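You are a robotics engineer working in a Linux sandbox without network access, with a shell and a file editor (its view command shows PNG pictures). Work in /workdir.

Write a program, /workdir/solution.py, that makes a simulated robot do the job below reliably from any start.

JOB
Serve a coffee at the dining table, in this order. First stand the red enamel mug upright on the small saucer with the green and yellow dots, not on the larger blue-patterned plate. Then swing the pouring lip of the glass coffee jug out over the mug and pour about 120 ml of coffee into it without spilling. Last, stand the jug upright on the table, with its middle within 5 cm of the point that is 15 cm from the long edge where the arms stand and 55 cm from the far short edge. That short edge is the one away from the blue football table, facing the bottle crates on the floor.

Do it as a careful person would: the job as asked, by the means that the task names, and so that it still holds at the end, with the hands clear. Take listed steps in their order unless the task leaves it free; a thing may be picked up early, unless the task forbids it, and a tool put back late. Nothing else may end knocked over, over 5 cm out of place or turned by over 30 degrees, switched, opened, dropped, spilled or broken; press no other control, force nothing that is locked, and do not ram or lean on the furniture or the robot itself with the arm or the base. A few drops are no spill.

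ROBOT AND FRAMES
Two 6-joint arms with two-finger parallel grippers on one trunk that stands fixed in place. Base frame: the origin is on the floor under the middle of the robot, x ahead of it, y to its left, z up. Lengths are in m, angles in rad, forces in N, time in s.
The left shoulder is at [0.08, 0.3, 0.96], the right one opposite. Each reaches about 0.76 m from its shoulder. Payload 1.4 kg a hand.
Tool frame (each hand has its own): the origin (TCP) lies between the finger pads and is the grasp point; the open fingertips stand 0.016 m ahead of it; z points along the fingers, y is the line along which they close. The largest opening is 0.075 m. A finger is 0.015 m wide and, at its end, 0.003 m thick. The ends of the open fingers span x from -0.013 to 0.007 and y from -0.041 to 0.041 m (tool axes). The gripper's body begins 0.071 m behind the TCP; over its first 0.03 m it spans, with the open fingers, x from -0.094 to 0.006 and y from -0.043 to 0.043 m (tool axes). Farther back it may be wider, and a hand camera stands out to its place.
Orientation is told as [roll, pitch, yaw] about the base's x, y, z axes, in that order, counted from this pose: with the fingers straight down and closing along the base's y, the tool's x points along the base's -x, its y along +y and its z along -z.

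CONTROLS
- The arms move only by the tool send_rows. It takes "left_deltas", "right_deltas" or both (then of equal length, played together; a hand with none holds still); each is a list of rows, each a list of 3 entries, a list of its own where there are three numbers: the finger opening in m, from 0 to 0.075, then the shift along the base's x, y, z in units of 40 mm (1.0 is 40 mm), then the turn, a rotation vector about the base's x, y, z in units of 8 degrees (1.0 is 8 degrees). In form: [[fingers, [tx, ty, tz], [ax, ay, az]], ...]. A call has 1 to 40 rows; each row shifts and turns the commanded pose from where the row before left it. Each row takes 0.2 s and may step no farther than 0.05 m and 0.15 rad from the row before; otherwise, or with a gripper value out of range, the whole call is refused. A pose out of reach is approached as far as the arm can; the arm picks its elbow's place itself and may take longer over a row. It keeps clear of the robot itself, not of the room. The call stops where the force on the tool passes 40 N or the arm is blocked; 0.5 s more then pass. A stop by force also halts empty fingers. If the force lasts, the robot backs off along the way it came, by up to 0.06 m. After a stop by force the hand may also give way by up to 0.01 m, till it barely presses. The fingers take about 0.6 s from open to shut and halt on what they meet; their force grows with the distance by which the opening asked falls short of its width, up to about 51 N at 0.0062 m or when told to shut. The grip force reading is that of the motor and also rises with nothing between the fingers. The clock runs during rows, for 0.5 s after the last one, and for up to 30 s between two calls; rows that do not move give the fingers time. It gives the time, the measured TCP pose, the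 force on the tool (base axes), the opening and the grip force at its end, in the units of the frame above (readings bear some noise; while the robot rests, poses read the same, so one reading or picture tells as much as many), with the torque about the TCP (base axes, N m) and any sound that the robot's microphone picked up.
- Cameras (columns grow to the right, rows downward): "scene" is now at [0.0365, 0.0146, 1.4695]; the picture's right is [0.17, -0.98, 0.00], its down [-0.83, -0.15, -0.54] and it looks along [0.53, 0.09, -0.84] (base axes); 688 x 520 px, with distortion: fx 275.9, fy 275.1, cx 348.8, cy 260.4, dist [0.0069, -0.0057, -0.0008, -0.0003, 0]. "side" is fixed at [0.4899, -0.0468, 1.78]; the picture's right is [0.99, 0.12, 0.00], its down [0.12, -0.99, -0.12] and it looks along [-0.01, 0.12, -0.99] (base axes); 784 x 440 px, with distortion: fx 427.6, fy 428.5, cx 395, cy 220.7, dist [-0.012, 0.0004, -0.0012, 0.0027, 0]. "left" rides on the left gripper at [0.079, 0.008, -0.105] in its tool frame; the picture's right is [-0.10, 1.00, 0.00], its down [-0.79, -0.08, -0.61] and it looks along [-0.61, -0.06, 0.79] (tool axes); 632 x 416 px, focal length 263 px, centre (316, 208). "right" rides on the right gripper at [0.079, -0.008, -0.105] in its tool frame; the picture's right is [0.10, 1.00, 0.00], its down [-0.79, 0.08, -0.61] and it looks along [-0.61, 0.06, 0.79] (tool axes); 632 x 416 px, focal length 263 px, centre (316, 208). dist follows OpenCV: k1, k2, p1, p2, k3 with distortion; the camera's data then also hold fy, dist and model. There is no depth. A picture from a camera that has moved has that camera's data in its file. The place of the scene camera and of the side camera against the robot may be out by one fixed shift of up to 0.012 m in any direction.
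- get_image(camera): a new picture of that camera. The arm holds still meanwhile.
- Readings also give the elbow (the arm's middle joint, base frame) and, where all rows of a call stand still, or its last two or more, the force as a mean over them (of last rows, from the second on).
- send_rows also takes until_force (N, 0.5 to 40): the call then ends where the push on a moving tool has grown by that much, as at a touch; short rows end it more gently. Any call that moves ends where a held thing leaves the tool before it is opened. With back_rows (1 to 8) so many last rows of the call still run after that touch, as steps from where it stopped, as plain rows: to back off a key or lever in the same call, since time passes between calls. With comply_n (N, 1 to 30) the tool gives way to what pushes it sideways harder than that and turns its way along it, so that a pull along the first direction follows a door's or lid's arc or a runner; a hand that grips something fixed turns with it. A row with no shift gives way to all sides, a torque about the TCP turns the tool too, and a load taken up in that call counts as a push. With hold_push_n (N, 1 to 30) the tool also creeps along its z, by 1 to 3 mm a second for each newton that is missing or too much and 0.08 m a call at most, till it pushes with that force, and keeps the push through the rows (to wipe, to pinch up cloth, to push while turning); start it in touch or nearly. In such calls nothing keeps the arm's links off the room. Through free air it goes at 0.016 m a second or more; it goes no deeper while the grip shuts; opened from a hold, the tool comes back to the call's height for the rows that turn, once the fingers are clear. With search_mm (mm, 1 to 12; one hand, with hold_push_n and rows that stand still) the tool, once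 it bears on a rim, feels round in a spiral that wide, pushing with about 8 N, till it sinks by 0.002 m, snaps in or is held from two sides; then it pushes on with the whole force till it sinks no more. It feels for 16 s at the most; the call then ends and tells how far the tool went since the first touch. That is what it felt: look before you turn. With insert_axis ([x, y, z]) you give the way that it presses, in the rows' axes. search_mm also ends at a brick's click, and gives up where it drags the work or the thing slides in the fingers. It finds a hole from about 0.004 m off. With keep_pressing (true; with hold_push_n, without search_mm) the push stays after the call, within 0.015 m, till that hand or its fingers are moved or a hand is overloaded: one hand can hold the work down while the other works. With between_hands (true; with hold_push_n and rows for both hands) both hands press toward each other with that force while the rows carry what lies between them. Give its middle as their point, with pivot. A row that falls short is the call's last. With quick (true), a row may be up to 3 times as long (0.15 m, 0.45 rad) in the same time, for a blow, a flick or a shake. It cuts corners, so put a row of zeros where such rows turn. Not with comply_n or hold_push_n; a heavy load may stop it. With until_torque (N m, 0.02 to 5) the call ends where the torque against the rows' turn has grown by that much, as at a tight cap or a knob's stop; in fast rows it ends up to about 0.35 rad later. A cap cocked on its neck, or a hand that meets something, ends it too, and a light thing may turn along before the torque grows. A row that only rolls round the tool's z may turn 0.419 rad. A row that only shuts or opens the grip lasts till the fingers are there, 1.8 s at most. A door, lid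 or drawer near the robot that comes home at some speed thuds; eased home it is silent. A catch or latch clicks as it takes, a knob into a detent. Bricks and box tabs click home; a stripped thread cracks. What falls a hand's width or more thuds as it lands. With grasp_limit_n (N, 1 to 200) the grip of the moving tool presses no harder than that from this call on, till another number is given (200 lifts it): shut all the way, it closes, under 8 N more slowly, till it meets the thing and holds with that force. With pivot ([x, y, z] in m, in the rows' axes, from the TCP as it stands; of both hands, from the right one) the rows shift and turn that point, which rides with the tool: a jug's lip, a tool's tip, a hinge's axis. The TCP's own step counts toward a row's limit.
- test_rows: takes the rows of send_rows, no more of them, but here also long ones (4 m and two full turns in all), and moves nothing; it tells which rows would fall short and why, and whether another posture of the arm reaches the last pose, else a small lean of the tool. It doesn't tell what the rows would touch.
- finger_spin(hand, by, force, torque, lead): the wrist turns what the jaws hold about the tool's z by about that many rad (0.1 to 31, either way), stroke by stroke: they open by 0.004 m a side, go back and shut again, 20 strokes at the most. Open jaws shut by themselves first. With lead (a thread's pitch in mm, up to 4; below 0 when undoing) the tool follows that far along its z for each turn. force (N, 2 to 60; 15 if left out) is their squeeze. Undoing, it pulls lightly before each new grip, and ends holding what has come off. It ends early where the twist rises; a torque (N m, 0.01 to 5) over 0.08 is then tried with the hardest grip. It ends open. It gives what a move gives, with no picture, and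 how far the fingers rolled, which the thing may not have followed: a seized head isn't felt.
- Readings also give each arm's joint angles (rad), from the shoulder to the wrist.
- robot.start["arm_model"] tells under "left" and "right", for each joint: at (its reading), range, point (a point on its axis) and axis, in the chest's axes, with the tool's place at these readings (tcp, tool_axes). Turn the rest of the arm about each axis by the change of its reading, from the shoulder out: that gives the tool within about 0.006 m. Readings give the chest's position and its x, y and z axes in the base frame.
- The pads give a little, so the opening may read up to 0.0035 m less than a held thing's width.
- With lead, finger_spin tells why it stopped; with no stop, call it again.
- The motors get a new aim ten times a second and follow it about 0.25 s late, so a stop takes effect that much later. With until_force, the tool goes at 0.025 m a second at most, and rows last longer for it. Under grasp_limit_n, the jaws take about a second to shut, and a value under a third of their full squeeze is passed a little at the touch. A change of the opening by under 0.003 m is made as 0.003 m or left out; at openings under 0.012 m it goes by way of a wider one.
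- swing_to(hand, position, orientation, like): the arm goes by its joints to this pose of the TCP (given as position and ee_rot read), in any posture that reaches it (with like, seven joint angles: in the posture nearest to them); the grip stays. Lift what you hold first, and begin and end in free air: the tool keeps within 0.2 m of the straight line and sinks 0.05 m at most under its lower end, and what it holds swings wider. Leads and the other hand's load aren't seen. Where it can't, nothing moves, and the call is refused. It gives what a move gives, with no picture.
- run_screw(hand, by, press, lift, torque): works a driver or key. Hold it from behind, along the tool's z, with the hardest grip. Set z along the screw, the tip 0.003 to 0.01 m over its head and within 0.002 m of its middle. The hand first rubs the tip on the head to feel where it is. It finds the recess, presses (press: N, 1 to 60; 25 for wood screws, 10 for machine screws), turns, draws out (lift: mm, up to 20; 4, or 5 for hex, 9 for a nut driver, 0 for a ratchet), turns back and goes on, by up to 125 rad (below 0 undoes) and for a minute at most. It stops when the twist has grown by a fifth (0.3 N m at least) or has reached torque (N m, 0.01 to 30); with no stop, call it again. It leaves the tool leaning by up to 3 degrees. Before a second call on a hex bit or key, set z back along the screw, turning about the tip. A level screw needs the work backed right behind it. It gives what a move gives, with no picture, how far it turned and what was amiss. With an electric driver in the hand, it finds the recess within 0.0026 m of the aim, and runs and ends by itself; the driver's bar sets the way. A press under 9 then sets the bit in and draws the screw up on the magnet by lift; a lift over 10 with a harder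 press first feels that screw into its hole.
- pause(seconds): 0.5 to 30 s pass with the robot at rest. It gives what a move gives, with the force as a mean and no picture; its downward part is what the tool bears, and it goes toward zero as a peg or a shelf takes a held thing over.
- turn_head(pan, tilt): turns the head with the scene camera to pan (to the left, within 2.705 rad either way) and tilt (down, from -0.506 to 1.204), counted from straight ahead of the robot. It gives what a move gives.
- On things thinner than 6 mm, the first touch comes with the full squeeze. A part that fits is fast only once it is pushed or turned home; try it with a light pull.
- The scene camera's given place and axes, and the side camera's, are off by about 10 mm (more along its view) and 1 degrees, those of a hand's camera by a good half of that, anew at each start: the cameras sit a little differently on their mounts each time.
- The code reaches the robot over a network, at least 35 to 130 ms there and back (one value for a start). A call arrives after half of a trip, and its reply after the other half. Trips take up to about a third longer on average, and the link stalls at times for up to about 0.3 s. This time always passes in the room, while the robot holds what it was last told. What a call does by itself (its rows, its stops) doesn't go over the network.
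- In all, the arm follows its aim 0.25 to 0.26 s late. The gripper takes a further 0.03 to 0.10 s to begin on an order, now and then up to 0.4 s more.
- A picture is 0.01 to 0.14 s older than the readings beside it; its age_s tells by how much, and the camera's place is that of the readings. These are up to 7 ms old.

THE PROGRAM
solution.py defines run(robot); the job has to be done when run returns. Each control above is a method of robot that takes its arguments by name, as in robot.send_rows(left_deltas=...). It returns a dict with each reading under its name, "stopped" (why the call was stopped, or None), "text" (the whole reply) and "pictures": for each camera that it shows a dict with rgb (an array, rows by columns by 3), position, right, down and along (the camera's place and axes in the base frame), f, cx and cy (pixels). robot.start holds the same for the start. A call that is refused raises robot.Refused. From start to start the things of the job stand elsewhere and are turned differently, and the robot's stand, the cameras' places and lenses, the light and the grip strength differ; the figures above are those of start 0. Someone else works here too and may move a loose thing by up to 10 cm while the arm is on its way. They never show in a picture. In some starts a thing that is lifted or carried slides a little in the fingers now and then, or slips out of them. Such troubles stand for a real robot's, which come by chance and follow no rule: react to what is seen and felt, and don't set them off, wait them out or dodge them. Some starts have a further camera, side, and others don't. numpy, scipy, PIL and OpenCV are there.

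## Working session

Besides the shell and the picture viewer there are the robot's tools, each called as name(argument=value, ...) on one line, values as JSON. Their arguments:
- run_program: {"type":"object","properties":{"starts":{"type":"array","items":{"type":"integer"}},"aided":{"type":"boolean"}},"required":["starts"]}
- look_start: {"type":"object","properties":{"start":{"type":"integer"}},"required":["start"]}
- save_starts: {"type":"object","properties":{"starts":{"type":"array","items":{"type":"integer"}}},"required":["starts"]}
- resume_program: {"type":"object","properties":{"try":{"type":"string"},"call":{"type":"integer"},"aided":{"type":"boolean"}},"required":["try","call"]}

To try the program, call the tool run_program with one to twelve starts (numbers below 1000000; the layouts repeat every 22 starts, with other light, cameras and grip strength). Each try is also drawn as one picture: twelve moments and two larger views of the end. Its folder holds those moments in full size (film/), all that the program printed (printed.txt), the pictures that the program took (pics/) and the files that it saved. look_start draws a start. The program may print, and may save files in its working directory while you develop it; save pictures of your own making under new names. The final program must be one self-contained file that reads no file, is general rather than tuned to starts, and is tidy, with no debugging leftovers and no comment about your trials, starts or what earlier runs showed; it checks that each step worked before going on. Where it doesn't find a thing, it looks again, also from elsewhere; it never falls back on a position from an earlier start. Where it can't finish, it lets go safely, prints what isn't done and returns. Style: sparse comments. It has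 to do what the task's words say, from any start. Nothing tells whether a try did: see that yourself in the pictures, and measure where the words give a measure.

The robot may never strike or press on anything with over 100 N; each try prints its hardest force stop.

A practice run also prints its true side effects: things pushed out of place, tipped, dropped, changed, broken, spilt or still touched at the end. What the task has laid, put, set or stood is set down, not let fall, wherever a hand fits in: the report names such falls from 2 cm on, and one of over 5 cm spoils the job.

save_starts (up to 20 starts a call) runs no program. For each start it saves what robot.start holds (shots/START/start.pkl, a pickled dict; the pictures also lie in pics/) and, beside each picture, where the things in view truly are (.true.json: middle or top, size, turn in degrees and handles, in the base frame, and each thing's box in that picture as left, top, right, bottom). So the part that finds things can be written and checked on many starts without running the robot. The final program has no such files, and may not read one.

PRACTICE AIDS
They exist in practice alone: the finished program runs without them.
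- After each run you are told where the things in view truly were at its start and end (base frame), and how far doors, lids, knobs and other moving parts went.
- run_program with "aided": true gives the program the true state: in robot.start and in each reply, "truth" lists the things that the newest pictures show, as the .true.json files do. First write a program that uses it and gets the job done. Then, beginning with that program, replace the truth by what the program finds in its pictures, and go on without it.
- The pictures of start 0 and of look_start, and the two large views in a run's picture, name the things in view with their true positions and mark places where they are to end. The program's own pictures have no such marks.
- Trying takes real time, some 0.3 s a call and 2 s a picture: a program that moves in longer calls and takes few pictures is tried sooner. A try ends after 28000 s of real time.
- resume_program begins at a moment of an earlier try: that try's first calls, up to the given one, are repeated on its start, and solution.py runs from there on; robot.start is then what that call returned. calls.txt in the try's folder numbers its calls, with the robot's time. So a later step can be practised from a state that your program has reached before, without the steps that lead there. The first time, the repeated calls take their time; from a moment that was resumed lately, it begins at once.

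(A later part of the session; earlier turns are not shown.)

```bash
cd /workdir && cat src/f_job.py
```

```text
# ---------------------------------------------------------------- the job

WANTED_ML = 120
ML_PER_RAD = 690
JUG_GOAL = np.r_[np.array([0.15, 0.55]) - TABLE_HALF, 0]
JUG_MIDDLE = -0.014 * X


def on_table(pose):
    return upright([*pose.p[:2], TABLE_Z], pose.yaw)


def apart(a, b):
    return norm((a.p - b.p)[..., :2])


def parked(arm):
    return as_right(arm.hand, Pose([0.21, -0.47, 0.97], pointing(-0.85, rad(84))))


def see(view, thing, outline, guess, search):
    """The thing near where it is expected, as a hand's camera sees it."""
    fit = fit_near(view, outline, guess, search)
    if fit.quality < (0.36 if search is FIRST_LOOK else 0.26) or norm(fit.pose.up - guess.up) > 0.35:
        raise Trouble(f"the {thing.name} is not where it was expected")
    return fit.pose


class Job:
    def __init__(self, robot):
        self.rig = Rig(robot)
        self.things = self.mug, self.saucer, self.jug = Mug(), Saucer(), Jug()
        self.table = self.room = self.pan = self.onset = None
        self.depths, self.poured, self.served, self.surveyed = [], 0.0, False, False
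        self.setbacks = self.strokes = 0

    # ------------------------------------------------------------ looking

    def begin(self):
        """Clear the view, and find each hand's camera on the way."""
        for arm in self.rig.arms:
            if not arm.lens:
                pictures = [self.rig.picture(arm.hand)]
                arm.move(arm.aim + 0.08 * Z)
                pictures.append(self.rig.picture(arm.hand))
                arm.move(parked(arm))
                arm.calibrate([*pictures, self.rig.picture(arm.hand)])
        best = NO_FIT
        for pan in (0, -0.2, 0.2, -0.4, 0.4):
            view = self.rig.look(pan)
            stated = view.pose
            fit = find_table(view)
            if fit.quality > best.quality:
                best, self.pan, mount = fit, pan, stated.inverse @ view.pose
            if best.quality > 0.33:
                break
        if best.quality < 0.2:
            raise Trouble("the table's edges are not to be seen")
        self.table, self.rig.head_mount = best.pose, mount

    def spot(self, view, thing):
        """The thing in a view of the whole table, or None."""
        guesses = [fit.pose for fit in candidates(view, self.table, thing)]
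        guesses += filter(None, [thing.pose, thing is self.saucer and self.mug.pose])
        fit = best_of([fit_near(view, thing.body, on_table(guess), FROM_ABOVE) for guess in guesses])
        return with_handle(view, thing, fit.pose) if fit.quality > thing.plain else None

    def survey(self):
        """Park both arms and find everything anew, turning the head where something does not show."""
        if not self.table:
            self.begin()
        for arm in self.rig.arms:
            self.travel(arm, parked(arm))
        whole = self.rig.look(self.pan)
        for thing in self.things:
            for pan in (0, 0.35, -0.35, 0.7, -0.7):
                view = self.rig.look(self.pan + pan) if pan else whole
                pose = self.spot(view, thing)
                if pose:
                    break
            else:
                raise Trouble(f"the {thing.name} is not to be seen standing on the table")
            thing.pose = on_table(pose)
            if thing is self.jug:
                self.depths.append(coffee_in_jug(view, pose))
        if apart(self.mug.pose, self.saucer.pose) < 0.05:
            self.mug.pose += SEAT
        self.room = Room(self.rig, self.table, whole, self.things, self.room)

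    # ------------------------------------------------------------ moving and gripping

    def travel(self, arm, goal, opening=OPEN):
        arm.opening = opening
        if norm(goal.p - arm.aim.p) > 0.001:
            arm.move(*(free_way(self.room, arm, goal) if self.room else [goal]))

    def take(self, arm, thing, grip, opening, widths):
        """Steer the fingers to a grip and shut them. Gives the grip that was got."""
        self.travel(arm, backed_off(thing.pose @ grip), opening)
        seen = see(arm.look(), thing, thing.outline, thing.pose, FIRST_LOOK)
        if apart(seen, thing.pose) > 0.045 + 0.01 * self.setbacks or abs(wrap(seen.yaw - thing.pose.yaw)) > 0.4:
            raise Trouble(f"the {thing.name} has been moved")
        for distance in (0.045, 0.018, 0):
            arm.settle(backed_off(seen @ grip, distance))
            before, seen = seen, see(arm.look(), thing, thing.outline, seen, NEXT_LOOK)
            if norm((seen @ grip).p - (before @ grip).p) > 0.011 + 0.25 * distance:
                raise Trouble(f"the {thing.name} has shifted")
        arm.grip(0)
        view = arm.look()
        seen = see(view, thing, thing.outline, seen, NEXT_LOOK)
        held = seen.inverse @ view.hand
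        if not widths[0] < arm.width < widths[1] or norm(held.p - grip.p) > 0.012:
            raise Trouble(f"the grip on the {thing.name} is not sound")
        arm.twist, arm.offset = held.inverse @ Pose(R=thing.pose.R.T @ seen.R) @ held, seen.p - thing.pose.p
        return held

    def carry(self, arm, thing, held, route, land):
        """Take a thing along a route in one call, lifting it first and setting it down if it is to land."""
        tools, load = [arm.own(pose @ held) for pose in route], Load(thing.weight, held.inverse(MIDDLE))
        lifting = not arm.laden
        if lifting and min(slack(arm.hand, tool, load) for tool in tools) < -0.04:
            raise Trouble(f"the {thing.name} cannot be carried with this grip")
        arm.load = load
        commands = arm.taking_up(4)[1:] if lifting else []
        commands += arm.course(tools, 0.08, 0.4, 33 - len(commands))
        arm.send(commands + (arm.taking_up(6)[::-1] if land else commands[-1:]))
        if land:
            self.let_go(arm)

    def let_go(self, arm):
        arm.load, arm.twist, arm.offset = NO_LOAD, Pose(), 0 * Z
        if not arm.opening:
            arm.grip(0.036)
        if arm.opening < OPEN:
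            arm.move(backed_off(arm.aim, 0.05), backed_off(arm.aim), speed=0.1)
            arm.opening = OPEN

    def shift(self, thing, stroke, onto_saucer=False):
        """Move a thing by its rim, low over the table; should that fail, take it back."""
        if stroke.cost >= HOPELESS:
            raise Trouble(f"no hand can move the {thing.name} by its rim")
        arm, route = stroke.arm, stroke.route
        aloft = route + along(Z, LIFT + 0.029 * onto_saucer * soft(apart(route, self.saucer.pose), 0.2, 0.14))
        held = self.take(arm, thing, stroke.grip, 0.04, (0.002, 0.012))
        try:
            self.carry(arm, thing, held, [*aloft] + [route[-1]] * (not onto_saucer), not onto_saucer)
            if onto_saucer:
                self.seat_mug(arm, held, aloft[-1])
        finally:
            if arm.laden:
                reached = norm(arm.own(aloft @ held).p - arm.aim.p).argmin()
                self.carry(arm, thing, held, [*aloft[reached::-1], route[0]], True)

    # ------------------------------------------------------------ the mug

    def seat_mug(self, arm, held, over):
        """Lower the mug into the saucer's well while the other hand's camera sees both."""
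        watcher, saucer, self.mug.pose = self.rig.other(arm), self.saucer.pose, over
        hand = arm_balls(arm.hand, arm.pose)
        busy = np.vstack([hand, arm_balls(arm.hand, backed_off(arm.pose + -0.03 * Z))])
        wanted = np.vstack([saucer(ring(0.09, 0.02, 12)), over(ring(0.05, MUG_TOP))])
        self.travel(watcher, plan_watch(self.room, watcher, saucer(MIDDLE), wanted, busy, hand[1:], rad(32))[0])
        link, search = Pose(), FIRST_LOOK
        for attempt in range(5):
            view, felt = watcher.look(), arm.pose @ held.inverse
            mug = see(view, self.mug, self.mug.body, link @ felt, search)
            view.cover_balls(mug.place(self.mug.balls))
            saucer = see(view, self.saucer, self.saucer.body, saucer, search)
            link, search = mug @ felt.inverse, NEXT_LOOK
            shift = saucer(SEAT) - mug.p
            if norm(shift[:2]) > 0.12:
                raise Trouble("the saucer has been moved")
            goal = arm.pose.turned(between(mug.up, unit(saucer.up + 0.3 * Z)), felt.p) + shift
            if norm(shift[:2]) < 0.003 + 0.002 * attempt and shift[2] > -0.016:
                arm.nudge(goal + -0.002 * Z)
                arm.send(arm.taking_up(2)[::-1])
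                return self.let_go(arm)
            if norm(shift[:2]) > 0.012:
                arm.nudge(goal + max(0.025, -shift[2]) * Z)
            arm.settle(goal + 0.009 * Z)
        raise Trouble("the mug does not come over the saucer")

    def place_mug(self):
        mug, saucer = self.mug, self.saucer
        if apart(mug.pose, saucer.pose) < 0.018:
            return True
        turns = rad(np.arange(-105, 106, 15))
        crosswise = cos(mug.pose.yaw + turns - self.table.yaw - pi / 2) ** 2
        routes = bowed_routes(self.room, mug, saucer.pose(SEAT), turns, 0.3 * abs(turns) + crosswise, [saucer])
        stroke = plan_stroke(self.room, mug, *routes)
        if not stroke.whole:
            stroke.route.p[:, 2] = TABLE_Z
        self.shift(mug, stroke, stroke.whole)
        return False

    # ------------------------------------------------------------ the coffee

    def jug_stroke(self, stands, costs):
        """One stroke by the rim toward the best of these poses."""
        turns = wrap(stands.yaw - self.jug.pose.yaw)
        turns, i = np.r_[turns, turns - 2 * pi * np.sign(turns)], np.tile(np.arange(len(turns)), 2)
        costs = costs[i] + 0.9 * abs(turns) + 7 * apart(stands, self.jug.pose)[i]
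        best = np.argsort(costs)[:150]
        routes = bowed_routes(self.room, self.jug, stands.p[i[best]], turns[best], costs[best])
        return plan_stroke(self.room, self.jug, *routes)

    def serve(self):
        if self.served:
            return True
        if not self.place_mug():
            return False
        room, jug, rim = self.room, self.jug, self.mug.pose(MUG_TOP * Z)
        _, arm, grip, azimuth = plan = plan_pour(room, jug, rim)
        ready = pouring(rim, azimuth, READY_TILT)
        over = ready @ tipped(-READY_TILT)
        cost = plan_carry(room, arm, jug, grip, jug.pose, over)[1] + stand_costs(room, arm, jug, grip, jug.pose)
        if cost > 4 + 2 * self.strokes:
            stands, costs = free_stands(room, jug, jug.pose.p)
            costs += sum(stand_costs(room, arm, jug, grip, stands @ upright(0 * Z, yaw)) for yaw in (-0.17, 0.17))
            costs += room.doubt(stands) + remoteness(jug, stands) + 0.7 * abs(wrap(stands.yaw - azimuth))
            stroke = self.jug_stroke(stands, costs)
            if stroke.cost < HOPELESS or cost >= HOPELESS:
                self.shift(jug, stroke)
                self.strokes += 1
                return False
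        held = self.take(arm, jug, grip, 0.03, (0.012, 0.0195))
        try:
            self.carry(arm, jug, held, plan_carry(room, arm, jug, held, jug.pose, over)[0], False)
            self.pour(plan, held, ready)
        finally:
            for _ in range(3):
                if arm.laden:
                    self.put_jug(arm, held, over)
        return False

    def watch_mug(self, watcher):
        """The watching hand's view, set right by the mug that it shows."""
        view, mug = watcher.look(), self.mug.pose
        seen = see(view, self.mug, self.mug.body, mug, FIRST_LOOK)
        view.pose = view.pose.turned(between(seen.up, Z), seen.p) + (mug.p - seen.p)
        self.poured = coffee_in_mug(view, mug)
        self.jug.weight = Jug.weight - 0.0098 * self.poured
        view.cover_balls(mug.place(self.mug.balls))
        return view

    def pour(self, plan, held, ready):
        """Pour in doses; between them the other hand's camera reads the mug and steers the lip."""
        _, arm, grip, azimuth = plan
        watcher, mug, axis = self.rig.other(arm), self.mug.pose, level(azimuth + pi / 2)
        self.travel(watcher, watch_pour(self.room, arm, self.jug, mug(MUG_TOP * Z), grip, azimuth)[0])
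        arm.check_hold()
        held = tipped(arm.wedged).inverse @ held
        arm.move(arm.own(ready @ held), speed=0.06, spin=0.35)
        self.onset = self.onset or rad(57.2 - 850 * (np.median(self.depths) - 0.044))
        link, misreadings, attempt, dosed = None, [0.0], 0, False
        while attempt < 7 and self.onset < rad(80):
            view, felt = self.watch_mug(watcher), arm.common(arm.pose) @ held.inverse
            if self.poured > WANTED_ML - 7:
                self.served = True
                return
            arm.check_hold()
            if not link and apart(mug, see(view, self.saucer, self.saucer.body, mug + -SEAT, NEXT_LOOK)) > 0.03:
                raise Trouble("the mug is off the saucer")
            jug = see(view, self.jug, jug_mouth, link @ felt if link else felt, NEXT_LOOK if link else FIRST_LOOK)
            if norm((lowest_of_rim(jug) - lowest_of_rim(felt))[:2]) > 0.03 + 0.008 * self.setbacks:
                raise Trouble("the lip is not where the arm should have it")
            link = jug @ felt.inverse
            if not dosed:
                misreadings.append(jug.tilt - felt.tilt)
                tilt = felt.tilt + np.mean(misreadings) + rad(2)
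            rest = max(tilt, self.onset - rad(12))
            miss = pouring(mug(MUG_TOP * Z), azimuth, rest)(JUG_LIP) - lowest_of_rim(jug)
            if rest - tilt < rad(3) and norm(miss) < 0.005 + 0.001 * attempt:
                self.dose(arm, held, azimuth, tilt, min(WANTED_ML + 1 - self.poured, 75))
                attempt, dosed = 0, True
            else:
                aim = arm.aim.turned(turn(axis, rest - tilt), (arm.aim @ held.inverse)(JUG_LIP))
                arm.move(aim + miss * (1 if attempt == 0 else 0.75), speed=0.05, spin=0.2)
                tilt, attempt = rest, attempt + 1
        raise Trouble("the lip does not come over the mug" if attempt else "no more coffee comes")

    def dose(self, arm, held, azimuth, rest, amount):
        """A short, full stream, since a trickle would run down the glass; then time for the waves to die down."""
        start = self.onset + rad(7)
        peak = start + amount / ML_PER_RAD
        tilts = np.r_[np.linspace(rest, start, 4)[1:3], np.linspace(peak, start, 1 + int(amount / 16))[::-1],
                      np.linspace(peak, rest, 4)[1:], [rest] * 7]
        lip = (arm.aim @ held.inverse)(JUG_LIP)
        drop = pouring(lip, azimuth, tilts)(JUG_LIP) - pouring(lip, azimuth, rest)(JUG_LIP)
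        poses = arm.aim.turned(turn(level(azimuth + pi / 2), tilts - rest), lip) + drop
        try:
            arm.send(braced(arm.hand, poses, arm.load))
        except Trouble:
            arm.move(poses[-1])
            raise
        self.onset += amount / ML_PER_RAD

    def put_jug(self, arm, held, over):
        """Stand the jug on its goal or as near to it as this hand can; with the mug still to fill, where it stood."""
        room, jug, watcher = self.room, self.jug, self.rig.other(arm)
        # Of a jug that has tipped in the fingers, the table rights the last few degrees.
        pitch = max(0.0, arm.wedged - rad(12))
        held, lean = tipped(pitch).inverse @ held, max(0.0, LEAN - pitch)
        here = arm.common(arm.aim) @ held.inverse
        if norm((here(JUG_LIP) - over(JUG_LIP))[:2]) > 0.1:
            over = upright(here.p + 0.02 * Z, here.yaw)
        goal, yaw = (self.table(JUG_GOAL), over.yaw) if self.served else (jug.pose(JUG_MIDDLE), jug.pose.yaw)
        stands, costs = free_stands(room, jug, goal)
        off, stands = norm(stands.p - goal), stands @ Pose(-JUG_MIDDLE)
        costs += stand_costs(room, arm, jug, held, stands, lean) + 0.5 * abs(wrap(stands.yaw - yaw))
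        costs += (off > 0.001) * (3 + 10 * off + room.doubt(stands) + remoteness(jug, stands))
        best = np.argsort(costs)[:8]
        routes, extra = zip(*(plan_carry(room, arm, jug, held, stands[i], over, lean) for i in best))
        i = np.argmin(costs[best] + extra)
        route = [*routes[i][::-1], *(stands[best[i]] + [0.008 * Z, 0 * Z])]
        try:
            arm.move(arm.aim + 0.02 * Z, arm.own(route[0] @ held), speed=0.06, spin=0.35)
            self.travel(watcher, parked(watcher))
            self.carry(arm, jug, held, route, True)
        except Trouble as trouble:
            print(trouble)
            arm.failures.append(arm.aim.up)

    def place_jug(self):
        if not self.place_mug():
            return False
        goal = self.table(JUG_GOAL)
        if norm(self.jug.pose(JUG_MIDDLE) - goal) < 0.018:
            return True
        yaws = self.jug.pose.yaw + rad(np.arange(-60, 61, 10))
        self.shift(self.jug, self.jug_stroke(upright(goal, yaws) @ Pose(-JUG_MIDDLE), 0 * yaws))
        return False

    # ------------------------------------------------------------ the whole

    def recover(self):
        self.setbacks += 1
        for arm in self.rig.arms:
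            arm.failures.append(arm.aim.up)
            try:
                self.let_go(arm)
            except Trouble as trouble:
                print(trouble)

    def see_through(self, work):
        """Look and act until the step is seen to be done."""
        self.setbacks = self.strokes = 0
        for _ in range(20):
            try:
                if not self.surveyed:
                    self.survey()
                self.surveyed = False
                self.surveyed = work()
            except Trouble as trouble:
                print(trouble)
                self.recover()
            if self.surveyed or self.setbacks > 9:
                break
        return self.surveyed


def run(robot):
    job = Job(robot)
    steps = [(job.place_mug, "the mug is not on the saucer"), (job.serve, "the coffee is not poured"),
             (job.place_jug, "the jug is not in its place")]
    while steps and job.see_through(steps[0][0]):
        steps.pop(0)
    for _, undone in steps:
        print("Not done:", undone)
```

```bash
cd /workdir && cat src/a_math.py src/b_view.py
```

```text
"""Serve a coffee: mug onto the saucer, 120 ml into the mug, jug to its place.

The arms' readings are degrees off, so every grasp is steered by outlines of the things,
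fitted in the hand cameras. The amount is read from the coffee's level in the mug.
"""
from collections import namedtuple

import cv2
import numpy as np
from numpy import cos, pi, radians as rad, sin
from scipy.ndimage import binary_opening, distance_transform_edt, map_coordinates
from scipy.spatial.transform import Rotation

X, Y, Z = np.eye(3)
SIDE = {"left": 1, "right": -1}
OPEN = 0.075


class Trouble(Exception):
    """A step that cannot be finished."""


# ---------------------------------------------------------------- geometry

def dot(a, b):
    return np.einsum("...i,...i->...", a, b)


def norm(v):
    return np.sqrt(dot(v, v))


def unit(v):
    return np.asarray(v, float) / np.maximum(norm(v), 1e-12)[..., None]


def along(axis, amount):
    return np.asarray(amount, float)[..., None] * axis


def turn(axis, angle=1.0):
    vector = along(np.asarray(axis), angle)
    return Rotation.from_rotvec(vector.reshape(-1, 3)).as_matrix().reshape(vector.shape + (3,))


def turn_vector(matrix):
    return Rotation.from_matrix(np.array(matrix)).as_rotvec()


def wrap(angle):
    return (angle + pi) % (2 * pi) - pi


def heading(v):
    return np.arctan2(v[..., 1], v[..., 0])


def level(angle):
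    return along(X, cos(angle)) + along(Y, sin(angle))


def between(a, b):
    """The shortest turn that takes direction a to direction b."""
    axis = np.cross(a, b)
    return turn(unit(axis), np.arctan2(norm(axis), a @ b))


def soft(value, low, high):
    return np.clip((value - low) / (high - low), 0, 1)


def combinations(*choices):
    return [grid.ravel() for grid in np.meshgrid(*choices, indexing="ij")]


class Pose:
    """A place with axes, or an array of them."""

    def __init__(self, p=(0, 0, 0), R=np.eye(3)):
        shape = np.broadcast_shapes(np.shape(p)[:-1], R.shape[:-2])
        self.p, self.R = np.zeros(shape + (3,)) + p, np.broadcast_to(R, shape + (3, 3))

    def __call__(self, points):
        return np.einsum("...ij,...j->...i", self.R, points) + self.p

    def __matmul__(self, other):
        return Pose(self(other.p), self.R @ other.R)

    def __add__(self, shift):
        return Pose(self.p + shift, self.R)

    def __getitem__(self, index):
        return Pose(self.p[index], self.R[index])

    @property
    def inverse(self):
        return Pose(R=self.R.swapaxes(-1, -2)) @ Pose(-self.p)

    @property
    def up(self):
        return self.R[..., 2]

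    @property
    def yaw(self):
        return heading(self.R[..., 0])

    @property
    def tilt(self):
        return np.arccos(np.clip(self.up[..., 2], -1, 1))

    def turned(self, matrix, about):
        return Pose(about, matrix) @ Pose(self.p - about, self.R)

    def back(self, distance):
        return self + along(self.up, -distance)

    def place(self, balls):
        """Balls (x, y, z, radius) that ride with the pose."""
        centres = balls[:, :3] @ self.R.swapaxes(-1, -2) + self.p[..., None, :]
        return np.concatenate([centres, np.broadcast_to(balls[:, 3:], centres.shape[:-1] + (1,))], -1)


def upright(p, yaw=0.0):
    return Pose(p, turn(Z, yaw))


def gap(these, those):
    """The least distance between two sets of balls."""
    apart = norm(these[..., :, None, :3] - those[..., None, :, :3])
    return (apart - these[..., :, None, 3] - those[..., None, :, 3]).min((-1, -2))


# ---------------------------------------------------------------- the arms' reach, bulk and sag

FINGERS_DOWN = np.diag([-1.0, 1.0, -1.0])
JOINT_LOW = np.array([-2.58, -1.53, 0.04, -1.53, 0.04, -2.05])
JOINT_HIGH = np.array([3.01, 2.05, 3.05, 1.53, 3.10, 2.05])
STIFFNESS = np.array([80, 80, 80, 13, 13, 13])
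SHOULDER = np.array([0.06, -0.3, 0.96])
UPPER_ARM, FOREARM, WRIST = 0.264, 0.2522, 0.074
HAND = np.array([0.044, 0, 0.1663])
HAND_BALLS = np.array([[0, 0, 0, 0.02], [-0.02, 0, -0.04, 0.035], [-0.044, 0, -0.085, 0.06],
                       [-0.044, 0, -0.13, 0.045], [0.04, 0, -0.11, 0.03], [0.079, 0, -0.105, 0.03]])
# Place along the links (0 shoulder, 1 elbow, 2 and 3 wrist joints) and radius.
ARM_BALLS = np.array([[3, 0.05], [2, 0.05], [1.67, 0.045], [1.33, 0.055], [1, 0.07], [0.65, 0.055], [0.3, 0.055]])

Load = namedtuple("Load", "weight middle")
NO_LOAD = Load(0.0, 0 * Z)


def pointing(yaw, dip, roll=0.0):
    """Tool axes with the fingers along a heading and dipped below the level."""
    return turn(Z, yaw) @ turn(Y, dip - pi / 2) @ FINGERS_DOWN @ turn(Z, roll)


def bearing(hand, p):
    return heading(p - SHOULDER * [1, -SIDE[hand], 1])


def as_right(hand, pose):
    """Mirrors a pose of the left arm into one of the right arm, and back."""
    mirror = np.array([1.0, -SIDE[hand], 1.0])
    return Pose(pose.p * mirror, pose.R * np.outer(mirror, mirror))


def joints_for(hand, pose):
    """The joint angles at a tool pose, and how much farther the arm could stretch."""
    pose = as_right(hand, pose)
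    wrist = pose(-HAND) - SHOULDER
    swing = heading(wrist)
    out, across = level(swing), level(swing + pi / 2)
    pitch = np.arctan2(dot(pose.up, out), pose.up[..., 2]) % (2 * pi)
    bend = -np.arcsin(np.clip(dot(pose.up, across), -1, 1))
    hinge = along(out, cos(pitch)) - along(Z, sin(pitch))
    roll = np.arctan2(-dot(pose.R[..., 1], hinge), dot(pose.R[..., 0], hinge))
    r, h = dot(wrist, out) - 0.02 - WRIST * sin(pitch), wrist[..., 2] - WRIST * cos(pitch)
    span = np.hypot(r, h)
    elbow = np.arccos(np.clip((span ** 2 - UPPER_ARM ** 2 - FOREARM ** 2) / (2 * UPPER_ARM * FOREARM), -1, 1))
    lift = np.arctan2(r, h) - np.arctan2(FOREARM * sin(elbow), UPPER_ARM + FOREARM * cos(elbow))
    angles = [swing, lift, elbow + 0.24, pitch - lift - elbow - 0.24, bend + pi / 2, roll]
    return np.stack(angles, -1), UPPER_ARM + FOREARM - span


def chain(hand, angles):
    """The tool's pose at these joint angles, with a point and the axis of each joint."""
    swing, lift, elbow, wrist, bend, roll = np.moveaxis(angles, -1, 0)
    out, across = level(swing), level(swing + pi / 2)
    points = [SHOULDER + 0 * out, SHOULDER + 0.02 * out]
    for length, pitch in ((UPPER_ARM, lift), (FOREARM, lift + elbow - 0.24), (WRIST, lift + elbow + wrist)):
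        points.append(points[-1] + length * (along(out, sin(pitch)) + along(Z, cos(pitch))))
    flange = turn(Z, swing) @ turn(Y, pitch)
    tool = Pose(points[-1], flange @ turn(X, bend - pi / 2) @ turn(Z, roll)) @ Pose(HAND)
    axes, mirror = [Z + 0 * out, across, across, across, flange[..., 0], tool.up], [1, -SIDE[hand], 1]
    return as_right(hand, tool), np.stack(points + points[-1:], -2) * mirror, np.stack(axes, -2) * mirror


def arm_balls(hand, pose):
    points = chain(hand, joints_for(hand, pose)[0])[1][..., 1:5, :]
    centres = (1 - abs(ARM_BALLS[:, :1] - np.arange(4))).clip(0) @ points
    radii = np.broadcast_to(ARM_BALLS[:, 1:], centres.shape[:-1] + (1,))
    return np.concatenate([pose.place(HAND_BALLS), np.concatenate([centres, radii], -1)], -2)


def braced(hand, pose, load):
    """The pose to command so that the soft joints come to rest at `pose` under a load."""
    if not load.weight:
        return pose
    angles = joints_for(hand, pose)[0]
    tool, points, axes = chain(hand, angles)
    levers = np.cross(axes, tool(load.middle)[..., None, :] - points)[..., 2]
    return chain(hand, angles - SIDE[hand] * load.weight * levers / STIFFNESS)[0] @ tool.inverse @ pose


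def slack(hand, pose, load=NO_LOAD):
    """How far the arm stays from its joint limits and its full stretch; below 0 is out of reach."""
    angles, spare = joints_for(hand, pose)
    least = np.minimum(np.minimum(angles - JOINT_LOW, JOINT_HIGH - angles).min(-1), 6 * spare)
    return np.minimum(least, slack(hand, braced(hand, pose, load))) if load.weight else least

# ---------------------------------------------------------------- pictures and outlines

class View:
    """A picture with its camera's pose; `covered` marks what the camera's own hand hides."""

    def __init__(self, picture):
        self.focal = np.array([picture["f"], picture.get("fy", picture["f"])])
        self.centre = np.array([picture["cx"], picture["cy"]])
        rgb = np.ascontiguousarray(picture["rgb"])
        if picture.get("dist") is not None:
            lens = np.array([[self.focal[0], 0, self.centre[0]], [0, self.focal[1], self.centre[1]], Z])
            rgb = cv2.undistort(rgb, lens, np.asarray(picture["dist"], float))
        self.rgb = cv2.GaussianBlur(rgb.astype(np.float32), (0, 0), 0.6)
        axes = np.array([picture["right"], picture["down"], picture["along"]]).T
        self.pose = Pose(picture["position"], turn(turn_vector(axes)))
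        self.covered = np.ones(rgb.shape[:2], np.uint8)
        self.covered[3:-3, 3:-3] = 0

    def project(self, points):
        q = (points - self.pose.p) @ self.pose.R
        return q[..., :2] / np.maximum(q[..., 2:], 0.01) * self.focal + self.centre

    def ray(self, pixels):
        q = (np.asarray(pixels) - self.centre) / self.focal
        return q @ self.pose.R[:, :2].T + self.pose.up

    def colours(self, pixels, image=None):
        grid = pixels.reshape(len(pixels), -1, 2).astype(np.float32)
        image = self.rgb if image is None else image
        found = cv2.remap(image, grid, None, cv2.INTER_LINEAR, borderMode=cv2.BORDER_REPLICATE)
        return found.reshape(pixels.shape[:-1] + image.shape[2:])

    def shows(self, pixels):
        u, v = np.moveaxis(np.clip(np.rint(pixels), 0, np.array(self.covered.shape[::-1]) - 1).astype(int), -1, 0)
        return self.covered[v, u] == 0

    def cover(self, points):
        hull = cv2.convexHull(np.clip(self.project(points), -3000, 3000).astype(np.int32))
        cv2.fillConvexPoly(self.covered, hull, 1)
        cv2.polylines(self.covered, [hull], True, 1, 5)

    def cover_balls(self, balls):
        for centre, radius in zip(balls[:, :3], balls[:, 3]):
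            if dot(centre - self.pose.p, self.pose.up) > radius:
                facing = between(Z, centre - self.pose.p)
                self.cover(centre + ring(radius, 0, 12) @ facing.T)


# An outline is an array of samples: point, tangent, inward direction, and the colour
# weights under which the inside is the brighter side.
DARK = (-1.0, 0.0, 0.0)
BLACK = (-0.17, -0.17, -0.17)
RED = (0.3, -1.0, 0.0)
COOL = (-0.6, 0.2, 0.7)
GREY = (-1.0, 0.0, 0.8)
DIM = (-0.4, -0.4, -0.4)


def shade(rgb, tints):
    """Brightness under these weights. Black has to be colourless as well as dark."""
    return dot(rgb, tints) - 0.6 * np.ptp(rgb, axis=-1) * (tints == BLACK).all(-1)


def stroke(points, tangents, inward, tint):
    return np.stack(np.broadcast_arrays(points, tangents, inward, np.array(tint)), 1)


def line(a, b, count):
    a, b = np.array(a, float), np.array(b, float)
    return a + (np.arange(count)[:, None] + 0.5) / count * (b - a), np.tile(unit(b - a), (count, 1))


def arc(radius, z, middle, half, count):
    angles = middle + half * (2 * (np.arange(count) + 0.5) / count - 1)
    return radius * level(angles) + z * Z, level(angles + pi / 2)


def ring(radius, z, count=8):
    return arc(radius, z, 0, pi, count)[0]


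def hoop(radius, z, middle, half, count, side, tint):
    """An arc of the edge of a level surface, which lies outside it (side 1) or inside it (side -1)."""
    points, tangents = arc(radius, z, middle, half, count)
    return stroke(points, tangents, side * np.cross(tangents, Z), tint)


def tube(axis, tangents, radius, eye, tint):
    """Both flanks of a rod as seen from the eye."""
    sight = eye - axis
    square = sight - tangents * (sight * tangents).sum(1)[:, None]
    k = np.minimum(radius / norm(square), 0.9)[:, None]
    across, toward = unit(np.cross(tangents, square)), unit(square)
    radius = np.reshape(radius, (-1, 1))
    flanks = [s * across * np.sqrt(1 - k * k) + toward * k for s in (1, -1)]
    return np.vstack([stroke(axis + radius * out, tangents, -out, tint) for out in flanks])


Trace = namedtuple("Trace", "points pixels normals tints")


def trace(view, outline, pose):
    """The visible samples of an outline in the picture, with their outward normals."""
    samples = outline(pose.inverse(view.pose.p))
    points = pose(samples[:, 0])
    pixels = view.project(points)
    onward, inward = (view.project(points + 1e-4 * samples[:, i] @ pose.R.T) - pixels for i in (1, 2))
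    normals = unit(onward[:, ::-1] * [1, -1])
    normals *= -np.sign((normals * inward).sum(1))[:, None]
    keep = view.shows(pixels)
    return Trace(samples[keep, 0], pixels[keep], normals[keep], samples[keep, 3])


def find_edges(view, seen, reach):
    """For each sample, the best edge along its normal, and how far to trust it."""
    steps = np.arange(-reach - 1.5, reach + 1.6, 0.5)
    spots = seen.pixels[:, None] + steps[:, None] * seen.normals[:, None]
    aside = seen.normals[:, None, ::-1] * [1, -1]
    rgb = sum(view.colours(spots + s * aside) for s in (-1.2, 0, 1.2)) / 3
    value = shade(rgb, seen.tints[:, None]) / (rgb.mean((1, 2))[:, None] + 25)
    drop, steps = value[:, :-4] - value[:, 4:], steps[2:-2]
    peak = (drop[:, 1:-1] >= drop[:, :-2]) & (drop[:, 1:-1] > drop[:, 2:])
    merit = peak * np.minimum(drop[:, 1:-1], 0.3) * np.exp(-0.4 * (steps[1:-1] / reach) ** 2)
    best, row = merit.argmax(1) + 1, np.arange(len(drop))
    a, b, c = (drop[row, best + i] for i in (-1, 0, 1))
    offset = steps[best] + 0.25 * np.clip((a - c) / np.minimum(a - 2 * b + c, -1e-6), -1, 1)
    return seen.pixels + offset[:, None] * seen.normals, np.clip((merit.max(1) - 0.03) / 0.08, 0, 1)


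Fit = namedtuple("Fit", "pose quality")
NO_FIT = Fit(None, 0.0)
CENTRE = 0.06 * Z


def refine(views, outline, guess, spread, reaches=(6, 4, 3, 2, 2), pivot=CENTRE, prior=None):
    """Pull an outline onto the pictures' edges; spread bounds the shift and the turn about the pivot."""
    pose, prior, stiff = guess, prior or guess, 1 / np.asarray(spread) ** 2
    for reach in reaches:
        traces = [(view, trace(view, outline, pose)) for view in views]
        found = [(view, seen, *find_edges(view, seen, reach)) for view, seen in traces if len(seen.points) > 11]
        if not found:
            return NO_FIT
        for _ in range(4):
            rows, misses, middle = [], [], pose(pivot)
            for view, seen, edges, _ in found:
                points = pose(seen.points)
                q = view.pose.inverse(points)
                scaled = seen.normals * view.focal / q[:, 2:]
                slope = np.c_[scaled, -(scaled * q[:, :2]).sum(1) / q[:, 2]] @ view.pose.R.T
                rows.append(np.c_[slope, np.cross(points - middle, slope)])
                misses.append(((edges - view.project(points)) * seen.normals).sum(1))
            rows, miss, trust = np.vstack(rows), np.concatenate(misses), np.concatenate([f[3] for f in found])
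            weight = trust / (1 + (miss / (0.3 * reach)) ** 2)
            drift = np.r_[middle - prior(pivot), turn_vector(pose.R @ prior.R.T)]
            step = np.linalg.solve((rows.T * weight) @ rows + np.diag(stiff), rows.T @ (weight * miss) - stiff * drift)
            pose = pose.turned(turn(step[3:]), middle) + step[:3]
    return Fit(pose, float((trust * np.exp(-0.5 * (miss / 0.9) ** 2)).sum() / (len(miss) + 8)))


def sweep(view, outline, guess, window, ranges, count, pivot=CENTRE):
    """The likeliest poses near a guess, by sliding its outline over the picture at several ranges."""
    pad, tries = window + 6, []
    image = cv2.copyMakeBorder(cv2.GaussianBlur(view.rgb, (0, 0), 1.0), *[pad] * 4, cv2.BORDER_REPLICATE)
    image /= cv2.blur(image.mean(2), (15, 15))[..., None] + 25
    planes, sight = {}, guess(pivot) - view.pose.p
    for extra in ranges:
        pose = guess + extra * unit(sight)
        seen = trace(view, outline, pose)
        if len(seen.points) < 12:
            continue
        score = np.zeros((2 * window + 1,) * 2, np.float32)
        for pixel, normal, tint in zip(seen.pixels, seen.normals, map(tuple, seen.tints)):
            if tint not in planes:
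                planes[tint] = shade(image, np.array(tint))
            inner, outer = (planes[tint][v:v + len(score), u:u + len(score)]
                            for u, v in np.rint(pixel + 6 + np.outer([-2, 2], normal)).astype(int))
            score += np.clip(inner - outer, -0.1, 0.25)
        for v, u in np.argwhere((score == cv2.dilate(score, np.ones((7, 7)))) & (score > 0.6 * score.max())):
            aim = view.ray(view.project(pose(pivot)) + [u - window, v - window])
            moved = pose.turned(between(sight, aim), view.pose.p)
            tries.append((score[v, u] / (len(seen.points) + 8), moved))
    return [pose for _, pose in sorted(tries, key=lambda t: -t[0])[:count]]


def best_of(fits):
    return max(fits, key=lambda fit: fit.quality, default=NO_FIT)


# ---------------------------------------------------------------- the hand in its own camera

def finger_outline(width):
    edges = [((0.0068, 0.0032, 0.0126), (0.0072, 0.0074, -0.0126), 8, -Y),
             ((0.0072, 0.0074, -0.0126), (0.0075, 0.0144, -0.03), 6, -Y),
             ((0.0068, 0.0008, 0.0146), (0.0068, 0.0012, 0.0146), 2, -Z),
             ((0.0048, 0, 0.0146), (-0.0061, 0, 0.0137), 3, Y),
             ((-0.0061, 0, 0.0137), (-0.039, 0.0014, -0.025), 12, Y)]
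    one = np.vstack([stroke(*line(a, b, count), inward, DARK) for a, b, count, inward in edges])
    one[:, 0, 1] += width / 2
    both = np.vstack([one, one * [1, -1, 1]])
    return lambda eye: both


def hand_solids(width):
    """Convex pieces of the gripper, in the tool frame."""
    finger = np.array([[0.007, 0, 0.015], [-0.007, 0, 0.015], [0.007, 0.003, 0.015], [0.008, 0, -0.06],
                       [0.008, 0.028, -0.055], [-0.07, 0, -0.06], [-0.07, 0.028, -0.06]]) + width / 2 * Y
    rail = [[x, y, z] for x in (0.006, -0.09) for y in (-0.07, 0.07) for z in (-0.058, -0.09)]
    return finger, finger * [1, -1, 1], np.array(rail)


def camera_mount(hand):
    right = unit([-0.0977 * SIDE[hand], 0.9952, 0])
    down = unit(np.cross([-0.609, -0.0598 * SIDE[hand], 0.791], right))
    return Pose([0.0793, 0.0078 * SIDE[hand], -0.1044], np.array([right, down, np.cross(right, down)]).T)


def fit_mount(hand, pictures):
    """The camera's true pose on the hand, from pictures of the open fingers."""
    views, outline, stated = [View(picture) for picture in pictures], finger_outline(OPEN), camera_mount(hand)
    for view in views:
        view.pose = stated
    starts = [Pose(pose.p) for view in views
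              for pose in sweep(view, outline, Pose(), 45, np.arange(-0.033, 0.034, 0.003), 3, pivot=0 * Z)]
    spread = [0.01] * 3 + [0.007] * 3
    fit = best_of([refine(views, outline, start, spread, pivot=0 * Z, prior=Pose()) for start in starts])
    return Fit(fit.pose and fit.pose.inverse @ stated, fit.quality)
```

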